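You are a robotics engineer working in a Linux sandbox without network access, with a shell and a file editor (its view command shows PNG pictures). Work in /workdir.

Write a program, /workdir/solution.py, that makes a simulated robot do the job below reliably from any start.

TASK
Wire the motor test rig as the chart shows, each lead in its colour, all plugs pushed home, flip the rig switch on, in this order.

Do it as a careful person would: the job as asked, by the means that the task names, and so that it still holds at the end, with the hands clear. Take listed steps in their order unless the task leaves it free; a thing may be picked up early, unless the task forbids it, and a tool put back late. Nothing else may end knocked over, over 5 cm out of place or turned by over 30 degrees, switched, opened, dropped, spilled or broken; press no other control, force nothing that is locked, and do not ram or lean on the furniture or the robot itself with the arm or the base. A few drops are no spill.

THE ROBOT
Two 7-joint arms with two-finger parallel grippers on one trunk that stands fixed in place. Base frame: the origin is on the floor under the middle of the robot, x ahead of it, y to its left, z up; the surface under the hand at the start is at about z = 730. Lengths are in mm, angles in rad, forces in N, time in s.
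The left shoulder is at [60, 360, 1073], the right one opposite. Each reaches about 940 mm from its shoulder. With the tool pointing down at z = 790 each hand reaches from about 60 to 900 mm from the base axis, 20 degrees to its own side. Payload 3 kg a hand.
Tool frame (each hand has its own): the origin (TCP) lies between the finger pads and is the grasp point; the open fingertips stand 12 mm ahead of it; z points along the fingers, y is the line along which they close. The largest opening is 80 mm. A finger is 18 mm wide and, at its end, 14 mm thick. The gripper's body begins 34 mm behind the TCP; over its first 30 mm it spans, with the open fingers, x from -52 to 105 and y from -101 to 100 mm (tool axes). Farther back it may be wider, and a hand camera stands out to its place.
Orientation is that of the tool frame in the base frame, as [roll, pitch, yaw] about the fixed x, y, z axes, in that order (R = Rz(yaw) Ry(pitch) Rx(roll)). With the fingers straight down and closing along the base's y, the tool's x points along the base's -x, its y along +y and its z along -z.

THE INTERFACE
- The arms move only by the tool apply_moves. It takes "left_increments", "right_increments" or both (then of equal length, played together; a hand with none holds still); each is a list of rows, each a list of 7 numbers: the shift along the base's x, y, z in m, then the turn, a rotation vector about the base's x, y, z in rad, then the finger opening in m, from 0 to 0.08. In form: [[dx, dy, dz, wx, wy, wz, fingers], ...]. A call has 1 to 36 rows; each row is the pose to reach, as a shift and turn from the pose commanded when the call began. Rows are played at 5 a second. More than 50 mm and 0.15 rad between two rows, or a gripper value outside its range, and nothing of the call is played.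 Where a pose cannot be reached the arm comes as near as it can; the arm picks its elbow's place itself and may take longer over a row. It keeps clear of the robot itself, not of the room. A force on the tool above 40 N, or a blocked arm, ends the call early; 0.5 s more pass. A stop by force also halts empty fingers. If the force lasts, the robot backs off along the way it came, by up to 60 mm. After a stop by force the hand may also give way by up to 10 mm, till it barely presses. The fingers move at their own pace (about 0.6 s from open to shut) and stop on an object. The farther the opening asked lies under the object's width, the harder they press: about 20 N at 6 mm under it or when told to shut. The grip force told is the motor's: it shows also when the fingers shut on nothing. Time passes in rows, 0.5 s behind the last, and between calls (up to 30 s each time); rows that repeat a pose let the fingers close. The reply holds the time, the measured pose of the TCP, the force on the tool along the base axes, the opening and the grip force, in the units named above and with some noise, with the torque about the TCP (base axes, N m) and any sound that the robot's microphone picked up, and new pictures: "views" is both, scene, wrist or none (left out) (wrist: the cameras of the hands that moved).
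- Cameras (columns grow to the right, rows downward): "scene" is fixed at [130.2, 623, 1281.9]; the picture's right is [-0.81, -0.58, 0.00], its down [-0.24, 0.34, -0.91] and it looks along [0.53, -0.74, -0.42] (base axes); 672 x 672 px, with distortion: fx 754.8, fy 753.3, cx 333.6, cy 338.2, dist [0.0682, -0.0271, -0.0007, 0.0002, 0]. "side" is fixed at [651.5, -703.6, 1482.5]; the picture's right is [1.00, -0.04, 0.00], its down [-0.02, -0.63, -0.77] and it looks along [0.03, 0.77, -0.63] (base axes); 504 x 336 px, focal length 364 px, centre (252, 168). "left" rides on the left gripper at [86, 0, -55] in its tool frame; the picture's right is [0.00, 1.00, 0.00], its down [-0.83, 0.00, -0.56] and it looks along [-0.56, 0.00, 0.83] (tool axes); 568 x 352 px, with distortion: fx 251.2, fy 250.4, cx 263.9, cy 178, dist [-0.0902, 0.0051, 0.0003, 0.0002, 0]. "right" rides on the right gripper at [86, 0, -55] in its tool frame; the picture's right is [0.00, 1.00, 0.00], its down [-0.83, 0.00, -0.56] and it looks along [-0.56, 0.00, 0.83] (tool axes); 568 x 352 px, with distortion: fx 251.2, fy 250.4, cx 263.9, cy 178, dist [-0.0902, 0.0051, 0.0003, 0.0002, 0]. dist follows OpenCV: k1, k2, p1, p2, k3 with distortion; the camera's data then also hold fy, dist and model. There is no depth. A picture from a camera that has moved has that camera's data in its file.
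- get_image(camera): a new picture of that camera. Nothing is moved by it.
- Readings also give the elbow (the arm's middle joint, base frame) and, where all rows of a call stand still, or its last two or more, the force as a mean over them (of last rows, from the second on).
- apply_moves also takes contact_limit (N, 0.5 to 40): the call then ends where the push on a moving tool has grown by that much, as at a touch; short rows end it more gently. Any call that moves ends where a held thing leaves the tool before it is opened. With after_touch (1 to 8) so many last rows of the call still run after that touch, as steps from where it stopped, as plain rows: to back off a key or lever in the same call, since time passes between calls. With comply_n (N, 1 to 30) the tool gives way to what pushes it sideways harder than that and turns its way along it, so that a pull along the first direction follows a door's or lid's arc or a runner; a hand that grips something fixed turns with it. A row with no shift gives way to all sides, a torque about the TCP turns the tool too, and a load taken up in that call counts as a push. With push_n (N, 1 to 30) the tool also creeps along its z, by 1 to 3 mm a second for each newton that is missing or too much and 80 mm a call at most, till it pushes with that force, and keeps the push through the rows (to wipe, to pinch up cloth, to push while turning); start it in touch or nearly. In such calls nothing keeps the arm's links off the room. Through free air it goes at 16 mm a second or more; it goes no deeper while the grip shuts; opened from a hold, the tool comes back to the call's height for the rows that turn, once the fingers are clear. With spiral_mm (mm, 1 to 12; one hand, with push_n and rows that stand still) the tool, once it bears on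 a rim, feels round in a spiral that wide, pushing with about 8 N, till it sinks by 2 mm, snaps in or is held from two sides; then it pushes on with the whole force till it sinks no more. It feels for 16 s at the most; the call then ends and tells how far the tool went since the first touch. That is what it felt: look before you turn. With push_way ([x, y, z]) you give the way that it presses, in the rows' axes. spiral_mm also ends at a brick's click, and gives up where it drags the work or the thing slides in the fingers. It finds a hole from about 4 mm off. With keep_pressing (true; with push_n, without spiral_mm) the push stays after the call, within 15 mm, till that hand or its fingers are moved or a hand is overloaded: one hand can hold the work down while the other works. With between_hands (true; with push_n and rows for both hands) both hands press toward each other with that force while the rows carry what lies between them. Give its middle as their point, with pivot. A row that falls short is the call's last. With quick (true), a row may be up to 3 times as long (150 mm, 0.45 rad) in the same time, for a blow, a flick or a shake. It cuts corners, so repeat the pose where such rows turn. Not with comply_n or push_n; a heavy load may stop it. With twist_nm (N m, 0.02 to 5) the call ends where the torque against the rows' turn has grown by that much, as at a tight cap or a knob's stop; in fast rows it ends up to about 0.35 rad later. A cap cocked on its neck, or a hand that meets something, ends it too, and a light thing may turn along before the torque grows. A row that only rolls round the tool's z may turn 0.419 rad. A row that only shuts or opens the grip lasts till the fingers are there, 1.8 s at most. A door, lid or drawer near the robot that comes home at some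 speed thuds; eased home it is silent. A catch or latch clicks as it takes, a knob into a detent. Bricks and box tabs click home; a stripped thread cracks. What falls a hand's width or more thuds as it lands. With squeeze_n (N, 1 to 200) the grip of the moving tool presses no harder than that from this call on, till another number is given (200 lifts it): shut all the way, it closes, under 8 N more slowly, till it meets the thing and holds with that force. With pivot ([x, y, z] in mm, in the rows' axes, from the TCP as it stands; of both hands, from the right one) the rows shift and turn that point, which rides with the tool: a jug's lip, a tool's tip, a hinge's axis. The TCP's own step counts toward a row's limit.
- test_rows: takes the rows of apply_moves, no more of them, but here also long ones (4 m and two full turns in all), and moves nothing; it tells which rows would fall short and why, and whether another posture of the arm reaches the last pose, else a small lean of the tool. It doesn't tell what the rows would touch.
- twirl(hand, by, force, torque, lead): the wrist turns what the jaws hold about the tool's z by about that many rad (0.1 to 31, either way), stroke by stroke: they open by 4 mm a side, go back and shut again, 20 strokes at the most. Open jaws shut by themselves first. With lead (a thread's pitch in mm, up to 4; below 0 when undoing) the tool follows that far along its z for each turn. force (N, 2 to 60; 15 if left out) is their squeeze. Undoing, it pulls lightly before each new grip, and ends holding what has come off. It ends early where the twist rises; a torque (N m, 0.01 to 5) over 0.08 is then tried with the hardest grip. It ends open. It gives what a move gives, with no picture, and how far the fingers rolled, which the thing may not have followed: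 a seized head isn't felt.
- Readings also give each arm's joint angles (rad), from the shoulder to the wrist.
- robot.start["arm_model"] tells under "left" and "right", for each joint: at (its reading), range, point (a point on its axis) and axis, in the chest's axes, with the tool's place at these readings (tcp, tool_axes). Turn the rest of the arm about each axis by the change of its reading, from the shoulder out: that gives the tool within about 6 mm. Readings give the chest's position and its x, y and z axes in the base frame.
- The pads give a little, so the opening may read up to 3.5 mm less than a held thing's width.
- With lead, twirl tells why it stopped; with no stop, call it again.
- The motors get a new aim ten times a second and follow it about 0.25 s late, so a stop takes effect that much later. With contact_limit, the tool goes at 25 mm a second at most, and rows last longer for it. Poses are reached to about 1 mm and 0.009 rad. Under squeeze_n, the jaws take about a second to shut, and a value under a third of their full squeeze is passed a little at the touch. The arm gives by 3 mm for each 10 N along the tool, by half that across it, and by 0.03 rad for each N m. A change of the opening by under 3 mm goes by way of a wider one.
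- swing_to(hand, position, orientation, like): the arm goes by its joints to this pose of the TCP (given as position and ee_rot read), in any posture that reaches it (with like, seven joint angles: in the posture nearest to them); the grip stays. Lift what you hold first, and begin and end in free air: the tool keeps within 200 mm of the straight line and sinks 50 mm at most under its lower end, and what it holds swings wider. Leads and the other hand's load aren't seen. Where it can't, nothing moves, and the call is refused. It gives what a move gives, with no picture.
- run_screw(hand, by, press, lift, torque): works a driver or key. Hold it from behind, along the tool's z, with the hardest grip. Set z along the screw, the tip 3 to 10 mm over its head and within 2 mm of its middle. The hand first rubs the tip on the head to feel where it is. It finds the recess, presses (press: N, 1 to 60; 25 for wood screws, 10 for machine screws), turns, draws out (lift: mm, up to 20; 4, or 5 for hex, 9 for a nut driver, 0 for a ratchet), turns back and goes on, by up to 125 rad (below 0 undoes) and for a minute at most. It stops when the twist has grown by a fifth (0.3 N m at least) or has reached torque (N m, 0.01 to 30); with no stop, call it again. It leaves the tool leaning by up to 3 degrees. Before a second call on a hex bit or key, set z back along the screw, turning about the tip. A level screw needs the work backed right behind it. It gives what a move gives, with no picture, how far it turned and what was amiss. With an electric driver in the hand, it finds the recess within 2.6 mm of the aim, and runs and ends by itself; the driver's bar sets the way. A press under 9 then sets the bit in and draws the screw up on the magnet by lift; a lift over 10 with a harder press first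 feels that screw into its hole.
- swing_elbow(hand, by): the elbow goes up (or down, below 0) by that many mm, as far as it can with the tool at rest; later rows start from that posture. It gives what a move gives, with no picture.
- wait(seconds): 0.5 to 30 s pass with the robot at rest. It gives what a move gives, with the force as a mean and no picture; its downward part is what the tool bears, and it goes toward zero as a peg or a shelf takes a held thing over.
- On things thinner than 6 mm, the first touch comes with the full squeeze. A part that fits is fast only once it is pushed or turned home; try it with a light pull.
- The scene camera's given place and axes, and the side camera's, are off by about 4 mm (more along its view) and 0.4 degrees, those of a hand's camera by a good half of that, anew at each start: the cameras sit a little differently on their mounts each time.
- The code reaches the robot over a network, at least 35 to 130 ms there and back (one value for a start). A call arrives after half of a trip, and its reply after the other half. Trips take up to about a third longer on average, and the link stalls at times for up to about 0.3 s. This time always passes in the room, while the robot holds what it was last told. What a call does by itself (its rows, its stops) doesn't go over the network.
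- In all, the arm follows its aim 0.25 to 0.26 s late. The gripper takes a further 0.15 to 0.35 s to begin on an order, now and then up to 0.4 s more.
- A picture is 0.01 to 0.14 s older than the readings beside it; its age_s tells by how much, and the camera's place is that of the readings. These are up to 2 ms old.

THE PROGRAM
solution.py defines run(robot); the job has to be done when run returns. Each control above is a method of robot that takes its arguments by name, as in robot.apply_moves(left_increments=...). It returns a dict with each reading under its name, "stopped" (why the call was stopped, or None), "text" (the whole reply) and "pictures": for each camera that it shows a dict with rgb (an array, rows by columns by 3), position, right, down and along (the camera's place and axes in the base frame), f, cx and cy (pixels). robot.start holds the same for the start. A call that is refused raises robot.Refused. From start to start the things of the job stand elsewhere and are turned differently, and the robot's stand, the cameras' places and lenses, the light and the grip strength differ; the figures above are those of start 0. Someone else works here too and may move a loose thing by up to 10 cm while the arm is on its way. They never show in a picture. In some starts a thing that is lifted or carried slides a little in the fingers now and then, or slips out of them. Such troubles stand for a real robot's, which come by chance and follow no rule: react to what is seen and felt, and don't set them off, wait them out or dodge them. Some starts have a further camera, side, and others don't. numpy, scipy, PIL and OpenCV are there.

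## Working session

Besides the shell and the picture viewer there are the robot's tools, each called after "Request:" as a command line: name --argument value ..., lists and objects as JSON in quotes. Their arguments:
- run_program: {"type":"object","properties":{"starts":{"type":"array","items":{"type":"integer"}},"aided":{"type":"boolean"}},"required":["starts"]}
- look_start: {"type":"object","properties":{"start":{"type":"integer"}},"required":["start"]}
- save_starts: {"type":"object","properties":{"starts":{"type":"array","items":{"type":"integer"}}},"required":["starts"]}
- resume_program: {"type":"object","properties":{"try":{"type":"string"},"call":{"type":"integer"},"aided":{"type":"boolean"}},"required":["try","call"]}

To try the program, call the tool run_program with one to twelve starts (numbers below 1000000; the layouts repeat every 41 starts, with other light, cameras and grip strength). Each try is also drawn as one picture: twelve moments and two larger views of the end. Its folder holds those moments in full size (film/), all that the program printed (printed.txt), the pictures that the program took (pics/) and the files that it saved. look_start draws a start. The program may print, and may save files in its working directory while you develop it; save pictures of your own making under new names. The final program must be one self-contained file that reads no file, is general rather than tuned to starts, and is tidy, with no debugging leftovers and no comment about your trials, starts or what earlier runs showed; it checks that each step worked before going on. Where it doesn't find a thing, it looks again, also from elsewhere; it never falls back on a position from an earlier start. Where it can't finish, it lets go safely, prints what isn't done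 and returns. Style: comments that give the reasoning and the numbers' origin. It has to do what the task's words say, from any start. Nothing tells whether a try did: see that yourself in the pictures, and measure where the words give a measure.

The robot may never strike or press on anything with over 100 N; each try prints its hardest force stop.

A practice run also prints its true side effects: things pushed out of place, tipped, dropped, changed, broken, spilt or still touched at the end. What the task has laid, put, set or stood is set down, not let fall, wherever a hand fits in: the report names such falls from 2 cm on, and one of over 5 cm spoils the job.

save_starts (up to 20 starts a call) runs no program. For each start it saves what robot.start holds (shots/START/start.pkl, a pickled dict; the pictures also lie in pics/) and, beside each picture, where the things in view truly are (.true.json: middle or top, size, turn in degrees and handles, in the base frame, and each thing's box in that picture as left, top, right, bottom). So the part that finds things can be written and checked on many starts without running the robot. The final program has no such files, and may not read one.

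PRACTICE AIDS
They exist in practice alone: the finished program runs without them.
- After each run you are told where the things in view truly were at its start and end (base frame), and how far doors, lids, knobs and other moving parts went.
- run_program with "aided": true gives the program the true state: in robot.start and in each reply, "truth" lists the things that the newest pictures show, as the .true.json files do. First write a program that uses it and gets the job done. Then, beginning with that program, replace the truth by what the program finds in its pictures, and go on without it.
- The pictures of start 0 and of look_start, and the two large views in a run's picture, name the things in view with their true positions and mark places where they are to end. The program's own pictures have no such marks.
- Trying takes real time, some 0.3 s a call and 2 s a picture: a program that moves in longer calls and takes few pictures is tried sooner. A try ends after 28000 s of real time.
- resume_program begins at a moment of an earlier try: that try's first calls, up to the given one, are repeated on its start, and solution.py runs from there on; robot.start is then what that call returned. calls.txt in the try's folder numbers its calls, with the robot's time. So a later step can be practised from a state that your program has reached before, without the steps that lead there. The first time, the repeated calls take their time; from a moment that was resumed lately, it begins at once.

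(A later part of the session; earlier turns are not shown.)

```bash
cd /workdir && sed -n 290,560p src/p6_job.py; cat src/dev_tail.py build.py
```

```text
    def lies_well(self, colour):
        """Whether the lead can be wired from where it is, and is in no other lead's way."""
        lead = self.leads[colour]
        return (all(abs(plug[3]) < 0.8 and self.bench_edge + 40 < plug[0] < -70 and abs(plug[1]) < 305
                    for plug in lead.plugs)
                and under_loops(lead.points) < 18 and nearness(lead, self.others(colour)) < 0.6)

    def lay_out(self):
        """Lay the leads side by side in the order in which they lie, the top ones first."""
        lanes = {}
        for tolerance in (20, 60, 1000):
            if len(lanes) != len(self.leads):
                order = sorted(self.leads, key=lambda c: -self.leads[c].points[:, 1].mean())
                lanes = dict(zip(order, LANES))
            todo = [c for c in lanes if not self.lies_well(c)
                    or abs(self.leads[c].ends[:, 1].mean() - lanes[c]) > tolerance]
            if not todo:
                return

            def hindrance(colour):
                waiting = [self.leads[c] for c in todo if c != colour]
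                return (len(self.leads[colour].beneath & set(todo)) - 0.001 * abs(lanes[colour])
                        + 0.6 * nearness(laid_lead(colour, LANE_X, lanes[colour]), waiting))
            while todo:
                colour = min(todo, key=hindrance)
                todo.remove(colour)
                if not self.move_lead(colour, lanes[colour], todo):
                    self.move_lead(colour, lanes[colour], todo)
            self.survey()

    # ---- Plugging in ------------------------------------------------------------------
    def plan_plug(self, lead, scene):
        """(cost, hand, plug, askew, socket) for the ways to take a plug of the lead to a socket."""
        sockets = self.free_sockets(lead.colour)
        for number, plug in enumerate(lead.plugs):
            curve = lead.curve[::-1] if number else lead.curve
            # Whatever passes over the plug's end of the lead would twist it in the fingers.
            end = np.r_[on_plug(plug, np.arange(-10.0, 30, 3)[:, None]), curve[:8]]
            crossing = cKDTree(end[:, :2]).query(curve[16:, :2])[0] < 5
            caught = bool(scene.lying_over(lead.colour, end)) or (curve[16:][crossing, 2] > 9).any()
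            for askew in (0, 0.15, -0.15, 0.3, -0.3, 0.45, -0.45):
                grasp, opening = plug_grasp(plug, plug[3] + askew)
                if hits_rig(grasp, opening, self.seated) or plug[2] > 45:
                    continue
                cost = (crowding(scene, lead.colour, grasp, opening) + 0.6 * abs(askew) + 0.6 * caught
                        + 2 * max(abs(plug[4]) - 0.2, 0))
                for socket, hand in product(sockets, SIDE):
                    yield (cost + self.arms.effort([grasp, socket_pose(socket)], hand),
                           self.order_cost(lead, number, socket, sockets), hand, plug, askew, socket)

    @staticmethod
    def order_cost(lead, number, socket, sockets):
        """The other plug swings round on the spot if the first is taken well away from it."""
        if len(lead.plugs) == 1:
            return 0.0
        other = lead.plugs[1 - number]
        side = np.sign(lead.plugs[number][1] - other[1])
        crossed = side * (SOCKET_Y[socket] - SOCKET_Y[sockets].mean()) < 0
        return 0.3 * crossed + ramp(side * (SOCKET_Y[socket] - other[1]), 125, -60)

    def push_home(self):
        """Push the held plug into the socket in front of it.  The spring takes about 9 N."""
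        arms = self.arms
        arms.hold(10, push_n=16, push_way=arms.frame.axes[:, 0].tolist(), spiral_mm=6)
        return "snap" in str(arms.reply.get("heard"))

    def present(self, colour, socket, plug):
        """Carry the plug that was just taken to its socket and look how it sits in the fingers.

        Returns the pose in which it would be home, or None.
        """
        arms = self.arms
        grasp = arms.pose()
        in_hand = (plug[:3] - grasp[:3]) @ arms.axes() * [1, 0, 1]          # the jaws centre it
        show = pose([-135, SOCKET_Y[socket], CARRY_Z], 0, -0.3)
        if not (arms.move(at_height(grasp, CARRY_Z), contact_limit=8) and self.holds(PLUG_WIDTHS)
                and arms.move(show, step=15, settle=1, views="wrist") and self.holds(PLUG_WIDTHS)):
            print("  LOST", arms.reply["stopped"], arms.reading("grip_width"))  #dev
            return None
        here = arms.pose()
        guess = np.r_[here[:3] + arms.axes() @ in_hand, here[3], plug[4] + here[4] - grasp[4]]
        plug = held_plug(arms.view(), colour, guess)
        print("  held", guess.round(3).tolist(), plug is not None and (plug - guess).round(2))  #dev
        if plug is None:
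            return None
        tilt = here[4] - plug[4]
        shoulder = tool_axes(0, tilt) @ ((on_plug(plug, 0) - here[:3]) @ arms.axes())
        # A few degrees do no harm, so the hand may keep them for clearing the motor.
        for lean in (0, 0.03, 0.06):
            home = pose(SOCKETS[socket] - shoulder, 0, tilt + lean)
            if not hits_rig(home, 10, (), margin=0.5):
                return home if tilt < 0.65 else None
        return None

    def insert(self, home):
        """True once the held plug has snapped in."""
        arms = self.arms
        front = shifted(home, x=-PIN_LENGTH - 6)
        if not (arms.move(at_height(shifted(front, x=-15), CARRY_Z - 10), step=25)
                and arms.move(front, contact_limit=6) and self.holds(PLUG_WIDTHS)):
            return False
        arms.trim(front)
        if self.push_home():
            return True
        # More than 10 degrees askew, the pin jams halfway in.  Then the hand has found the
        # hole too high or too low, and has to swing round the socket's mouth.
        here = arms.pose()
        print("  jam", (here - home).round(2))  #dev
        short, high = home[0] - here[0], here[2] - home[2]
        pitch = np.clip(high / (GRIP_BEHIND + short), -0.25, 0.25)
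        straight = pose([here[0], here[1], home[2] - 7 * pitch ** 2], 0, here[4] + pitch)
        return (short < PIN_LENGTH - 3 and not hits_rig(shifted(straight, short), 10, (), margin=0)
                and arms.move(straight, step=10, contact_limit=15) and self.push_home())

    def leave_socket(self):
        self.let_go()
        self.arms.move(shifted(self.arms.pose(), -4, 0, 35), contact_limit=8)

    def plug_in(self, colour, daring):
        """Wire one end of a lead.  None if no plug of it costs less than daring to take."""
        arms = self.arms
        lead, scene = self.find(colour, whole=False)
        plans = [plan for plan in self.plan_plug(lead, scene) if plan[0] < daring] if lead else []
        if not plans:
            print("  no plan", colour, sorted(round(p[0], 2) for p in self.plan_plug(lead, scene))[:2] if lead else None)  #dev
            return None
        cost, order, hand, plug, askew, socket = min(plans, key=lambda plan: plan[0] + plan[1])
        print(arms.reply["t"], "wire", colour, socket, hand, round(cost, 2), round(order, 2), askew)  #dev
        grasp, opening = plug_grasp(plug, plug[3] + askew)
        closer = Sight(arms.look_from(shifted(grasp, z=CARRY_Z), hand, opening))
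        seen, _ = Scene(scene.sights + [closer] * 2).fit_plug(colour, plug)
        # Someone may have moved it meanwhile.
        if Scene([closer] * 3).plug_misfit(colour, seen[None])[0] > 0.5:
            print("  not there", Scene([closer] * 3).plug_misfit(colour, seen[None]))  #dev
            return False
        if not self.take(*plug_grasp(seen, seen[3] + askew), PLUG_WIDTHS):
            return False
        home = self.present(colour, socket, seen)
        if home is None or not self.insert(home):
            print("  NOT IN", home, arms.pose().round(2), arms.reply["stopped"])  #dev
            self.put_back()
            return False
        print("  in", (arms.pose() - home).round(1), home[4].round(2))  #dev
        self.leave_socket()
        self.seated.add(socket)
        rest = [other for other in lead.plugs if other is not plug]
        self.leads[colour] = Lead(colour, rest, lead.curve)
        return True

    def wire(self):
        """Wire lead by lead, first those whose way to their sockets passes over no others."""
        setbacks = dict.fromkeys(COLOURS, 0)

        def turn(colour):
            lead, sockets = self.leads.get(colour), self.free_sockets(colour)
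            way = abs(lead.ends[:, 1].mean() - SOCKET_Y[sockets].mean()) if lead else 1e3
            return setbacks[colour] // 4, len(sockets), way
        while True:
            waiting = [c for c in COLOURS if self.free_sockets(c) and setbacks[c] < 9]
            if not waiting:
                return
            colour = min(waiting, key=turn)
            done = self.plug_in(colour, daring=1.0 + 0.2 * setbacks[colour])
            if not done:
                setbacks[colour] += 1
                # Twice the same mishap is no chance: the lead has to lie differently.
                if done is None or setbacks[colour] % 2 == 0:
                    self.move_lead(colour, SOCKET_Y[list(self.wiring[colour])].mean())

    def plug_gaps(self):
        """{socket: mm that its plug stands out, None if it has none}, seen from straight above."""
        goals = [camera_pose((-30, y, 225), np.pi, -0.3) for y in (150, 50, -50, -150)]
        scene = Scene(Sight(self.arms.look_from(goal))
                      for goal in (goals[::-1] if self.arms.hand == "right" else goals))
        return {socket: scene.plug_gap(colour, socket)
                for colour, sockets in self.wiring.items() for socket in sockets}

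    def check_plugs(self):
        """True if all ten plugs are home.  Those that stand out are pushed again."""
        arms = self.arms
        gaps = self.plug_gaps()
        print("gaps", gaps)  #dev
        self.seated = {socket for socket, gap in gaps.items() if gap is not None}
        # The gaps are good to a millimetre or two; after a second push only a clear one counts.
        loose = [s for s in self.seated if gaps[s] > (4 if s in self.pushed_again else 1.8)]
        for socket in loose:
            goal = socket_pose(socket, gaps[socket])
            arms.use(arms.easier_hand([goal]))
            if arms.travel(shifted(goal, z=45), opening=20) and self.take(goal, 20, PLUG_WIDTHS):
                self.push_home()
                self.leave_socket()
                self.pushed_again.add(socket)
        return len(self.seated) == len(SOCKETS) and not loose

    # ---- The switch -------------------------------------------------------------------
    def find_knob(self):
        for x, z in ((-95, 205), (-120, 230), (-70, 230)):
            y = knob_y(self.arms.look_from(camera_pose((x, KNOB[1] - KNOB_TRAVEL / 2, z), 0, 0.2)))
            print("knob", y)  #dev
            if y is not None:
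                return y
        raise Trouble("the switch isn't to be seen")

    def switch_on(self):
        """Slide the knob with the shut fingers' side.  It moves at 3 N; at 6 N it is at its stop."""
        arms = self.arms
        y = self.find_knob()
        for push in (6, 9, 12):
            # The fingers are 14 mm thick and the knob reaches 7 mm from its middle.
            beside = pose([KNOB[0], y + 28, KNOB[2] + 10], 0, 0.3)
            arms.use(arms.easier_hand([beside]))
            if arms.travel(shifted(beside, z=40), opening=0) and arms.move(beside, contact_limit=5):
                arms.trim(beside)
                arms.move(shifted(beside, y=-14 - KNOB_TRAVEL), step=1.2, contact_limit=push)
                print("  switch", arms.pose().round(1), arms.reading("force"), arms.reply.get("heard"))  #dev
                arms.move(shifted(arms.pose(), y=5, z=20), contact_limit=10)
            y = self.find_knob()
            if y < KNOB[1] - 0.8 * KNOB_TRAVEL:
                self.switched_on = True
                return
        raise Trouble("the switch doesn't stay on")

    # ---- All of it --------------------------------------------------------------------
    def do(self):
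        self.locate_rig()
        self.read_chart()
        self.measure_bench()
        self.lay_out()
        for _ in range(3):
            self.wire()
            if self.check_plugs():
                self.switch_on()
                return
            self.leads.clear()
        raise Trouble("not all plugs could be pushed home")

    def clear_hands(self):
        if self.taken_from is not None:
            self.put_back()
        self.arms.park()

    def report(self):
        if self.switched_on:
            return "Done: all five leads are wired as the chart shows, and the rig is on."
        empty = [name for socket, name in enumerate(SOCKET_NAMES) if socket not in self.seated]
        return ("Not done: " + (f"no plug is home in {', '.join(empty)}; " if empty else "")
                + "the rig isn't switched on.")


def run(robot):
    job = Job(robot)
    for step in (job.do, job.clear_hands):
        try:
            step()
        except (Trouble, robot.Refused) as trouble:
            print("Stopped:", trouble)
    print(job.report())
_run = run
def run(robot):
    import pickle, sys, traceback, time
    log = open('log.pkl', 'wb')
    class Proxy:
        start = robot.start
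        Refused = robot.Refused
        def __getattr__(self, name):
            def call(**kw):
                r = getattr(robot, name)(**kw)
                f, names, arms = sys._getframe(1), [], None
                while f:
                    names.append(f.f_code.co_name)
                    if arms is None and isinstance(f.f_locals.get('self'), Arms): arms = f.f_locals['self']
                    f = f.f_back
                e = dict(r); e['stack'] = names; e['call'] = name; e['kw'] = kw
                if arms: e['hand'] = arms.hand; e['frame'] = (arms.frame.origin.copy(), arms.frame.yaw); e['mounts'] = dict(arms.mounts)
                pickle.dump(e, log); log.flush()
                if r.get('stopped') and 'passed its limit' in r['stopped']: print('  FORCE', r['t'], names[1:5], r['stopped'][:90])
                return r
            return call
    out = sys.stdout; sys.stdout = open('dev.txt', 'w', buffering=1)
    try:
        _run(Proxy())
    except Exception:
        traceback.print_exc(file=sys.stdout)
    finally:
        sys.stdout.close(); sys.stdout = out
        print(''.join(open('dev.txt').readlines()[-2:])[:300])
import sys,glob
parts=sorted(glob.glob('src/p[0-9]_*.py'))
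out=[]
for p in parts:
    s=open(p).read()
    if '#---\n' in s: s=s.split('#---\n',1)[1]
    out.append(s.strip('\n'))
text='\n\n\n'.join(out)+'\n'
if sys.argv[1]=='final':
    text=''.join(l for l in text.splitlines(True) if not l.rstrip().endswith('#dev'))
else:
    for extra in sys.argv[2:]: text+='\n\n'+open(extra).read()
    text+='\n\n'+open('src/dev_tail.py').read()
open('solution.py','w').write(text)
print(len(text.split('\n')),'lines')
```

```bash
cd /workdir && cat tmp/lg.py tmp/groups.py tmp/t_plan.py tmp/tr.py tmp/calls.py tmp/v_tr.py
```

```text
import sys,pickle,time; sys.path.insert(0,'src')
from p1_base import *
np.set_printoptions(precision=1,suppress=True,linewidth=220)
def load(run):
    f=open(run+'/log.pkl','rb'); L=[]
    while True:
        try: e=pickle.load(f)
        except (EOFError,pickle.UnpicklingError): return L
        if isinstance(e,list): return e
        L.append(e)
def mkview(r):
    h=r['hand']; return View(r,h).place(Frame(*r['frame']),r['mounts'][h])
def pics(L,*names): return [r for r in L if r.get('pictures') and r.get('hand') in r['pictures'] and (not names or any(n in r['stack'] for n in names))]
def show(ims,cols,sc=1,out='tmp/a.png'):
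    ims=[cv2.resize(np.ascontiguousarray(i).clip(0,255).astype(np.uint8),None,fx=sc,fy=sc,interpolation=cv2.INTER_CUBIC if sc>1 else cv2.INTER_AREA) for i in ims]
    while len(ims)%cols: ims.append(ims[0]*0)
    cv2.imwrite(out,np.vstack([np.hstack(ims[i:i+cols]) for i in range(0,len(ims),cols)]))
def bgr(r,label=True,im=None):
    im=(r['pictures'][r['hand']]['rgb'][:,:,::-1] if im is None else im)[::-1,::-1].copy()
    if label: cv2.putText(im,f"{r['t']} {r['hand'][0]} "+'<'.join([s for s in r['stack'] if s not in('play','move','travel','hold','look_from','run','call','<listcomp>')][:2]),(5,15),0,.55,(0,255,255),1)
    return im
if __name__=='__main__':
    L=load(sys.argv[1]); names=[n for n in sys.argv[2].split(',') if n]
    R=pics(L,*names)
    if len(sys.argv)>5:
        a=sys.argv[5]
        if a.startswith('t'): lo,hi=map(float,a[1:].split(',')); R=[r for r in R if lo<=r['t']<=hi]
        else: R=R[eval('slice('+a+')')]
    show([bgr(r) for r in R],int(sys.argv[3]),float(sys.argv[4]))
COL={'red':(0,0,255),'black':(255,255,255),'green':(0,255,0),'yellow':(0,255,255),'blue':(255,200,0)}
def ortho(views,z=3):
    P=grid(np.arange(70,-340,-1.),np.arange(360,-340,-1.),[z])[:,:,0]
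    best=np.full(P.shape[:2],1e9); im=np.zeros(P.shape[:2]+(3,),np.float32)
    for v in views:
        rgb,cl=v.sample(P,v.rgb,v.clear); d=np.linalg.norm(P-v.position,axis=-1)+1e6*(cl<.99)
        im[d<best]=rgb[d<best]; best=np.minimum(best,d)
    return np.ascontiguousarray(im[:,:,::-1]).astype(np.uint8)
def px(p): return (int(round(360-p[1])),int(round(70-p[0])))
def true_plugs(r,c):
    f=Frame(*r['frame']); return [np.r_[f.from_base(x['centre']),np.radians(x['yaw']-90),np.radians(90-x['tilt'])] for x in r['truth'] if x['name']==c+' test plug']
import sys; sys.path.insert(0,'tmp')
from lg import *
from p6_job import *
def groups(L):
    """[(kind, [replies])] consecutive look_down pictures"""
    G=[]; last=None
    for r in L:
        if 'look_down' not in r['stack']:
            last=None; continue
        if not (r.get('pictures') and r['hand'] in r['pictures']): continue
        kind='survey' if ('survey' in r['stack'] or 'measure_bench' in r['stack']) else 'find'
        if last!=kind or (kind=='find' and len(G[-1][1])==3) or (kind=='survey' and 'look_over_bench' in r['stack'] and sum('look_over_bench' in q['stack'] for q in G[-1][1])==7): G.append((kind,[]))
        G[-1][1].append(r); last=kind
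    return G
def alltruth(R,c):
    out=[]
    for r in R:
        for p in true_plugs(r,c):
            if all(np.linalg.norm(p[:3]-q[:3])>3 for q in out): out.append(p)
    return out
def lastframe(L): return L[-1]['frame'],L[-1]['mounts']
def scene_of(R,L):
    f,m=lastframe(L); return Scene(Sight(View(r,r['hand']).place(Frame(*f),m[r['hand']])) for r in R)
if __name__=='__main__':
    for spec in sys.argv[1:]:
        run,t,cs=spec.split(':'); L=load('runs/'+run)
        kind,R=min(groups(L),key=lambda g:abs(g[1][-1]['t']-float(t)))
        sc=scene_of(R,L)
        for c in cs.split(','):
            T=alltruth(R,c); P=sc.plugs(c,-300)
            print(run,kind,len(R),R[-1]['t'],c,'truth',[p[:3].round().tolist() for p in T])
            print('    found',[(round(m,2),p[:4].round(1).tolist()) for m,p in P[:4]])
            for p in T:
                f=min((sc.fit_plug(c,np.r_[p[:3]-3*heading(y),y,0]) for y in (p[3],p[3]+np.pi)),key=lambda f:f[1])
                print('    from truth',round(f[1],2),f[0],'views',sum(s.read(c,f[0][None,:3])[1][0] for s in sc.sights))
            if len(P)>1: print('    trace',sc.trace(c,P[0][1],P[1][1])[1])
import sys; sys.path.insert(0,'tmp')
from lg import *
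from p6_job import *
W={'red': (0, 2), 'black': (1, 3), 'yellow': (4, 7), 'blue': (5, 9), 'green': (6, 8)}
class R: pass
def mkjob(r):
    rb=R(); rb.start=r; j=Job(rb); j.arms.frame=Frame(*r['frame']); j.arms.mounts=r['mounts']; j.arms.hand=r['hand']; j.wiring=W; j.bench_edge=-300; return j
if __name__=='__main__':
    L=load('runs/009_start2'); sc=Scene(Sight(mkview(r)) for r in pics(L)[-3:])
    print([(c,k,sc.plug_gap(c,k),round(sc.last,2)) for c in W for k in W[c]])
    for run in sys.argv[1:]:
        Rs=pics(load(run),'survey')[:7]; j=mkjob(Rs[-1]); t=time.time()
        sc=Scene(Sight(mkview(r)) for r in Rs)
        for c in COLOURS: j.leads[c]=sc.lead(c,-300)
        print(run,round(time.time()-t,1),{c:j.leads[c].beneath for c in COLOURS})
        order = sorted(j.leads, key=lambda colour: -j.leads[colour].points[:, 1].mean())
        for c,lane in zip(order,LANES):
            t=time.time(); p=min(j.plan_whole(j.leads[c],sc,lane,COLOURS),key=lambda p:p[0],default=None)
            print('  ',c,np.round(j.leads[c].doubt,2).tolist(),p and (round(float(p[0]),2),p[1],p[2],p[3],p[5][0],p[5][-1]),round(time.time()-t,1))
import sys; sys.path.insert(0,'tmp')
from lg import *
L=load(sys.argv[1]); lo,hi=map(float,sys.argv[3].split(',')); last=None
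for r in L:
    if 'truth' in r and lo<=r['t']<=hi:
        f=Frame(*r['frame']); h=r['hand']
        s=[(f.from_base(x['centre']).round().astype(int).tolist(),int(x['yaw']-90),x.get('tilt')) for c in sys.argv[2].split(',') for x in r['truth'] if x['name']==c+' test plug']
        if s!=last: print(r['t'],'<'.join([s for s in r['stack'] if s not in('play','run','call','<listcomp>','<module>')][:2]),f.from_base(r[h+'_position']).round(),s)
        last=s
import sys; sys.path.insert(0,'tmp')
from lg import *
L=load(sys.argv[1]); lo,hi=(map(float,sys.argv[2].split(',')) if len(sys.argv)>2 else (0,1e9))
for i,r in enumerate(L):
    if 't' not in r or not lo<=r['t']<=hi: continue
    h=r['hand']; f=Frame(*r['frame']); A=Rotation.from_euler('xyz',r[h+'_ee_rot']).as_matrix()
    st='<'.join([s for s in r['stack'] if s not in('play','run','call','<listcomp>','<module>')][:3])
    rows=r['kw'].get(h+'_increments',[])
    print(i+1,r['t'],h[0],st,len(rows),f.from_base(r[h+'_position']),'%.2f %.2f'%(np.arctan2(-A[0,1],A[1,1]),np.arcsin(-A[2,0])),'g',r[h+'_grip_width'],'F',np.array(r[h+'_force']),
          (np.round(r[h+'_joint angles'],1) if len(sys.argv)>3 else ''),(r['stopped'] or '')[:70],r.get('heard',''),[l[:150] for l in r['text'].split('\n') if 'short' in l][:1] or '')
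import sys; sys.path.insert(0,'tmp')
from groups import *
ims=[]
for spec in sys.argv[1:]:
    run,t,c,idx=spec.split(':'); L=load('runs/'+run)
    kind,R=min(groups(L),key=lambda g:abs(g[1][-1]['t']-float(t))); sc=scene_of(R,L)
    P=sc.plugs(c,-300); curve=sc.trace(c,P[0][1],P[1][1] if len(P)>1 else None)[0]
    for i in map(int,idx.split(',')):
        s=sc.sights[i]; im=R[i]['pictures'][R[i]['hand']]['rgb'][:,:,::-1].copy()
        m=s.maps[c]; im[m[...,0]<0]=(255,0,255); im[m[...,1]<.5]//=2
        for u,v in s.view.project(curve): cv2.circle(im,(int(u),int(v)),1,(0,255,0),-1)
        ims.append(bgr(R[i],im=im))
show(ims,3,.8)
```

View /workdir/start0/pics/000_scene.png

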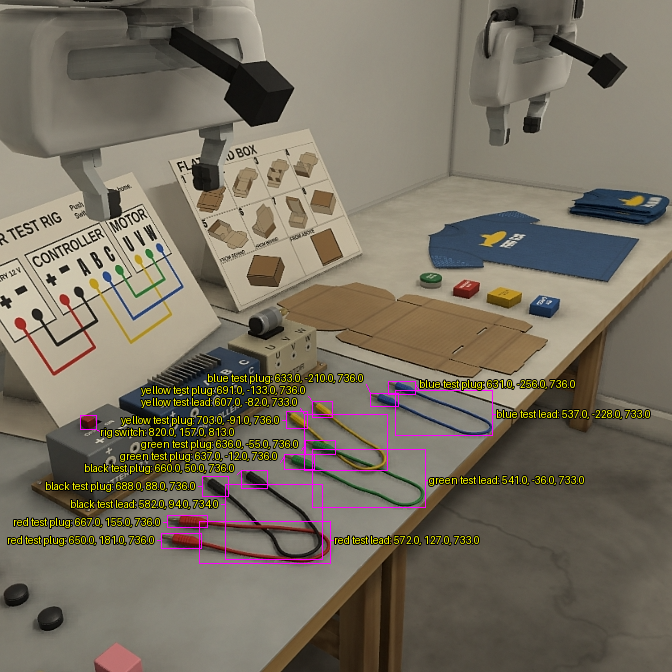

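```bash
cd /workdir && cat tmp/layouts.py | head -40; python -c "
from PIL import Image
print(Image.open('tmp/lay.png').size)"; cat runs/012_start3/dev.txt | cut -c1-200 | head -90
```

```text
import pickle,cv2,numpy as np,json,glob
col={'red':(0,0,255),'black':(0,0,0),'green':(0,160,0),'yellow':(0,200,230),'blue':(255,60,0)}
tiles=[]
for i in range(40):
    th={}
    for f in glob.glob(f'shots/{i}/pics/*.true.json'):
        for x in json.load(open(f))['things']:
            th[(x['name'],tuple(x['centre']))]=x
    sw=[x for x in th.values() if 'switch' in x['name']][0]
    o=np.array(sw['centre'][:2])
    im=np.full((260,400,3),255,np.uint8)
    S=0.6
    P=lambda p:(int(80-(p[1]-o[1])*S),int(10-(p[0]-o[0])*S))
    cv2.rectangle(im,P(o+[-50,50]),P(o+[30,-370]),(128,128,128),1)
    out=[]
    for x in th.values():
        c=x['name'].split()[0]
        if 'plug' in x['name']:
            a=np.radians(x['yaw']-90); d=np.array([np.cos(a),np.sin(a)]); p=np.array(x['centre'][:2])
            cv2.line(im,P(p-22*d),P(p+22*d),col[c],5)
            out.append((c,(p-o).astype(int).tolist(),int(x['yaw']-90),x['centre'][2],x['tilt']))
        elif 'lead' in x['name']:
            cv2.polylines(im,[np.array([P(q) for q in x['corners']])],True,col[c],1)
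    cv2.putText(im,f"{i} {o.astype(int)}",(200,250),0,.6,(0,0,0),1)
    cv2.rectangle(im,(0,0),(399,259),(0,0,0),1)
    tiles.append(im)
    print(i,o,sw['axis'],'x',min(a[1][0] for a in out),max(a[1][0] for a in out),'y',min(a[1][1] for a in out),max(a[1][1] for a in out),'yaw',min(a[2] for a in out),max(a[2] for a in out),'z',max(a[3] for a in out),'tilt',min(a[4] for a in out),len(out))
m=np.vstack([np.hstack(tiles[k*5:k*5+5]) for k in range(8)])
cv2.imwrite('tmp/lay.png',m)
(2000, 2080)
bench 730.3 [719.46846122 -18.81264735 730.37484816]
  note red None
  note black (array([0.22, 0.25, 0.94]), [[-144.7, 114.5, 5.5, 0.4], [-125.1, 72.7, 5.5, 0.4]])
  note yellow (array([0.13, 0.13, 0.79]), [[-134.1, -58.1, 5.5, -0.1], [-136.8, -104.0, 5.5, -0.1]])
  note blue (array([0.08, 0.09, 0.93]), [[-158.2, -204.0, 5.5, 0.1], [-161.5, -158.0, 5.5, 0.1]])
  note green (array([0.08, 0.09, 1.07]), [[-105.4, -12.4, 5.5, 0.1], [-112.3, 33.3, 5.5, 0.1]])
  note red None
  note black (array([0.23, 0.24, 0.92]), [[-144.4, 114.8, 5.2, 0.4], [-124.9, 73.3, 5.0, 0.4]])
  note yellow (array([0.13, 0.13, 0.86]), [[-134.5, -57.7, 5.5, -0.0], [-137.1, -103.9, 5.5, -0.1]])
  note blue (array([0.1 , 0.11, 1.6 ]), [[-161.8, -158.0, 5.5, 0.1], [-158.2, -203.8, 5.5, 0.1]])
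  note green (array([0.07, 0.07, 1.17]), [[-112.5, 33.2, 5.5, 0.1], [-105.6, -12.4, 5.5, 0.1]])
  note red None
  note black (array([0.21, 0.24, 0.94]), [[-144.0, 115.2, 5.5, 0.4], [-125.2, 73.2, 5.5, 0.4]])
  note yellow (array([0.13, 0.13, 0.79]), [[-137.0, -103.8, 5.2, -0.1], [-134.2, -58.0, 5.5, -0.1]])
  note blue (array([0.1 , 0.11, 0.95]), [[-158.0, -203.8, 5.5, 0.1], [-161.2, -158.0, 5.5, 0.1]])
  note green (array([0.08, 0.11, 1.15]), [[-105.9, -12.4, 5.5, 0.2], [-112.4, 33.3, 5.5, 0.1]])
  note black (array([0.11, 0.12, 1.15]), [[-144.5, 114.0, 5.5, 0.4], [-125.3, 72.5, 5.5, 0.4]])
171.2 move black left 0.42 31 [-279.2   28.2   12.7    5.2    0. ] [-327.   255.    14.7   -1.6    0. ]
  take [-0.6 -0.6 -0.  -0.  -0. ] 2.3
  note green (array([0.09, 0.09, 1.2 ]), [[-112.7, 33.0, 6.0, 0.2], [-105.7, -12.4, 5.5, 0.2]])
224.0 move green left 0.3 30 [-265.7  -11.5   12.7    4.7    0. ] [-342.   120.    14.7   -1.6    0. ]
  take [-0.6 -0.3  0.2  0.   0. ] 2.8
  note yellow (array([0.15, 0.16, 0.89]), [[-136.5, -104.3, 5.5, -0.0], [-134.0, -58.3, 6.0, -0.1]])
283.1 move yellow right 0.36 30 [-290.6  -70.8   12.7    1.6    0. ] [-342.     0.    14.7    1.6    0. ]
  take [ 0.  -0.9 -0.2  0.   0. ] 2.2
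  note blue (array([0.1 , 0.11, 0.88]), [[-161.2, -158.2, 5.5, 0.1], [-158.5, -204.0, 6.0, 0.1]])
332.8 move blue right 0.86 37 [-292.4 -211.    12.7    3.     0. ] [-342.  -120.    14.7    1.6    0. ]
  take [ 1.2  1.  -0.8 -0.   0. ] 2.1
  note red None
  note black (array([0.19, 0.22, 2.61]), [[-175.4, 309.9, 5.5, 0.1], [-176.2, 215.7, 4.8, -0.1]])
  note yellow (array([0.11, 0.12, 0.69]), [[-196.0, -42.5, 5.5, -0.0], [-191.5, 36.3, 5.5, 0.0]])
  note blue (array([0.09, 0.12, 0.97]), [[-168.6, -122.7, 5.5, -0.1], [-233.5, -189.8, 5.5, -0.5]])
  note green (array([0.07, 0.07, 1.07]), [[-188.0, 116.5, 5.5, 0.3], [-194.7, 175.4, 5.5, 0.2]])
  note red None
  note black (array([0.19, 0.21, 1.82]), [[-175.2, 309.7, 5.5, 0.2], [-176.2, 215.0, 5.5, -0.1]])
  note yellow (array([0.14, 0.15, 1.4 ]), [[-191.2, 35.7, 5.5, 0.0], [-196.2, -42.5, 5.5, 0.0]])
  note blue (array([0.12, 0.14, 1.64]), [[-168.8, -122.5, 5.5, -0.1], [-233.5, -189.5, 5.5, -0.4]])
  note green (array([0.1 , 0.11, 2.28]), [[-188.0, 116.2, 5.8, 0.3], [-194.4, 175.1, 5.5, 0.2]])
  note red None
  note black (array([0.15, 0.17, 3.67]), [[-175.4, 309.9, 5.5, 0.1], [-176.5, 215.5, 5.5, -0.0]])
  note yellow (array([0.09, 0.11, 0.61]), [[-196.0, -42.8, 5.5, -0.0], [-191.5, 36.0, 5.5, 0.0]])
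  note blue (array([0.08, 0.09, 0.92]), [[-233.7, -189.8, 5.5, -0.5], [-168.2, -122.8, 5.5, -0.1]])
  note green (array([0.07, 0.07, 0.96]), [[-187.8, 116.4, 5.5, 0.3], [-194.7, 175.2, 5.5, 0.2]])
  note black (array([0.1 , 0.18, 1.68]), [[-176.0, 310.3, 5.5, 0.2], [-176.5, 216.0, 5.5, -0.0]])
490.4 move black left 1.14 26 [-320.6  279.    12.7    3.9    0. ] [-327.   255.    14.7   -1.6    0. ]
  take [ 0.9 -0.7  0.2  0.   0. ] 2.7
  note red None
  note black (array([0.16, 0.18, 2.35]), [[-198.8, 314.2, 5.5, 0.1], [-156.5, 229.5, 5.5, 0.0]])
  note yellow (array([0.11, 0.13, 0.71]), [[-196.2, -42.5, 5.5, -0.0], [-191.5, 36.0, 5.5, 0.0]])
  note blue (array([0.1 , 0.13, 1.05]), [[-168.9, -122.6, 5.5, -0.1], [-233.7, -189.5, 5.5, -0.5]])
  note green (array([0.08, 0.08, 1.1 ]), [[-187.9, 116.6, 5.5, 0.3], [-194.9, 175.4, 5.5, 0.2]])
  note red None
  note black (array([0.2 , 0.23, 2.55]), [[-199.0, 314.0, 5.5, 0.1], [-156.5, 229.8, 5.2, 0.1]])
  note yellow (array([0.14, 0.15, 2.1 ]), [[-191.5, 36.0, 5.2, 0.0], [-195.8, -42.7, 5.5, -0.0]])
  note blue (array([0.13, 0.14, 2.33]), [[-168.8, -122.8, 5.5, -0.1], [-233.5, -189.5, 5.5, -0.4]])
  note green (array([0.11, 0.11, 2.26]), [[-187.7, 116.5, 5.5, 0.3], [-194.7, 175.3, 5.5, 0.2]])
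  note red None
  note black None
  note yellow (array([0.11, 0.11, 0.59]), [[-196.0, -42.5, 5.5, -0.0], [-191.2, 36.2, 5.5, 0.0]])
  note blue (array([0.09, 0.11, 0.91]), [[-234.0, -189.5, 5.5, -0.5], [-168.5, -122.5, 5.5, -0.1]])
  note green (array([0.07, 0.07, 0.96]), [[-187.9, 116.6, 5.5, 0.3], [-194.6, 175.4, 5.5, 0.2]])
  note black (array([0.11, 0.14, 2.17]), [[-198.9, 314.7, 5.5, 0.1], [-156.5, 230.0, 5.5, 0.1]])
643.2 move black left 1.12 41 [-295.4  218.5   12.7   -3.1    0. ] [-327.   255.    14.7   -1.6    0. ]
  take [-0.4 -0.5  0.1  0.  -0. ] 2.8
  note red None
  note black (array([0.19, 0.2 , 1.18]), [[-149.1, 245.9, 5.5, 0.2], [-211.8, 320.9, 5.5, 0.4]])
  note yellow (array([0.1 , 0.13, 0.71]), [[-196.2, -42.5, 5.5, -0.0], [-191.5, 36.0, 5.5, 0.0]])
  note blue (array([0.08, 0.13, 1.06]), [[-168.8, -122.5, 5.5, -0.1], [-233.2, -189.8, 5.5, -0.5]])
  note green (array([0.08, 0.09, 1.1 ]), [[-194.9, 175.3, 5.5, 0.2], [-188.1, 116.4, 5.5, 0.3]])
  note red None
  note black (array([0.21, 0.22, 1.87]), [[-211.7, 321.0, 5.5, 0.3], [-148.8, 246.4, 5.5, 0.2]])
  note yellow (array([0.13, 0.15, 2.01]), [[-191.2, 36.0, 5.5, 0.1], [-195.8, -42.5, 5.5, -0.0]])
  note blue (array([0.11, 0.12, 1.78]), [[-168.5, -122.5, 5.5, -0.1], [-233.5, -189.5, 5.5, -0.5]])
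  note green (array([0.1 , 0.11, 2.01]), [[-187.9, 116.6, 5.5, 0.3], [-194.4, 175.6, 5.5, 0.2]])
  note red None
  note black (array([0.17, 0.2 , 1.13]), [[-148.3, 245.9, 5.5, 0.2], [-211.6, 321.1, 5.5, 0.4]])
  note yellow (array([0.1 , 0.12, 0.62]), [[-196.0, -42.8, 5.5, -0.0], [-191.5, 36.0, 5.5, 0.0]])
  note blue (array([0.1 , 0.1 , 0.96]), [[-233.8, -189.8, 5.8, -0.5], [-168.8, -122.8, 5.5, -0.1]])
  note green (array([0.07, 0.08, 0.99]), [[-187.9, 116.4, 5.5, 0.3], [-194.6, 175.1, 5.5, 0.2]])
  note yellow (array([0.13, 0.13, 0.76]), [[-195.8, -42.5, 5.5, -0.0], [-191.0, 35.7, 5.5, 0.0]])
795.8 wire yellow 7 right 0.35 0.0 0
  take [-0.5 -0.3  0.6  0.  -0. ] 10.1
  LOST stopped in row 8 (right hand): the held thing left the tool; the commanded pose is now the measured one 0.1
  NOT IN None [-132.98 -117.08   91.99    0.     -0.31] stopped in row 8 (right hand): the held thing left the tool; the commanded pose is now the measured one
  note yellow (array([0.13, 0.14, 0.68]), [[-188.6, 37.6, 5.5, 0.7], [-140.0, -103.8, 5.5, -0.0]])
830.1 wire yellow 4 right 0.24 0.04 0
  take [1.6 0.3 0.1 0.  0. ] 10.0
  held [-136.897, 15.611, 82.196, -0.0, -0.478] [-0.33  0.   -0.01  0.    0.03]
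  in [-0.1  0.4  0.8 -0.  -0. ] 0.15
  note yellow (array([0.13, 0.15, 0.8 ]), [[-137.1, -108.5, 6.0, -1.2]])
```

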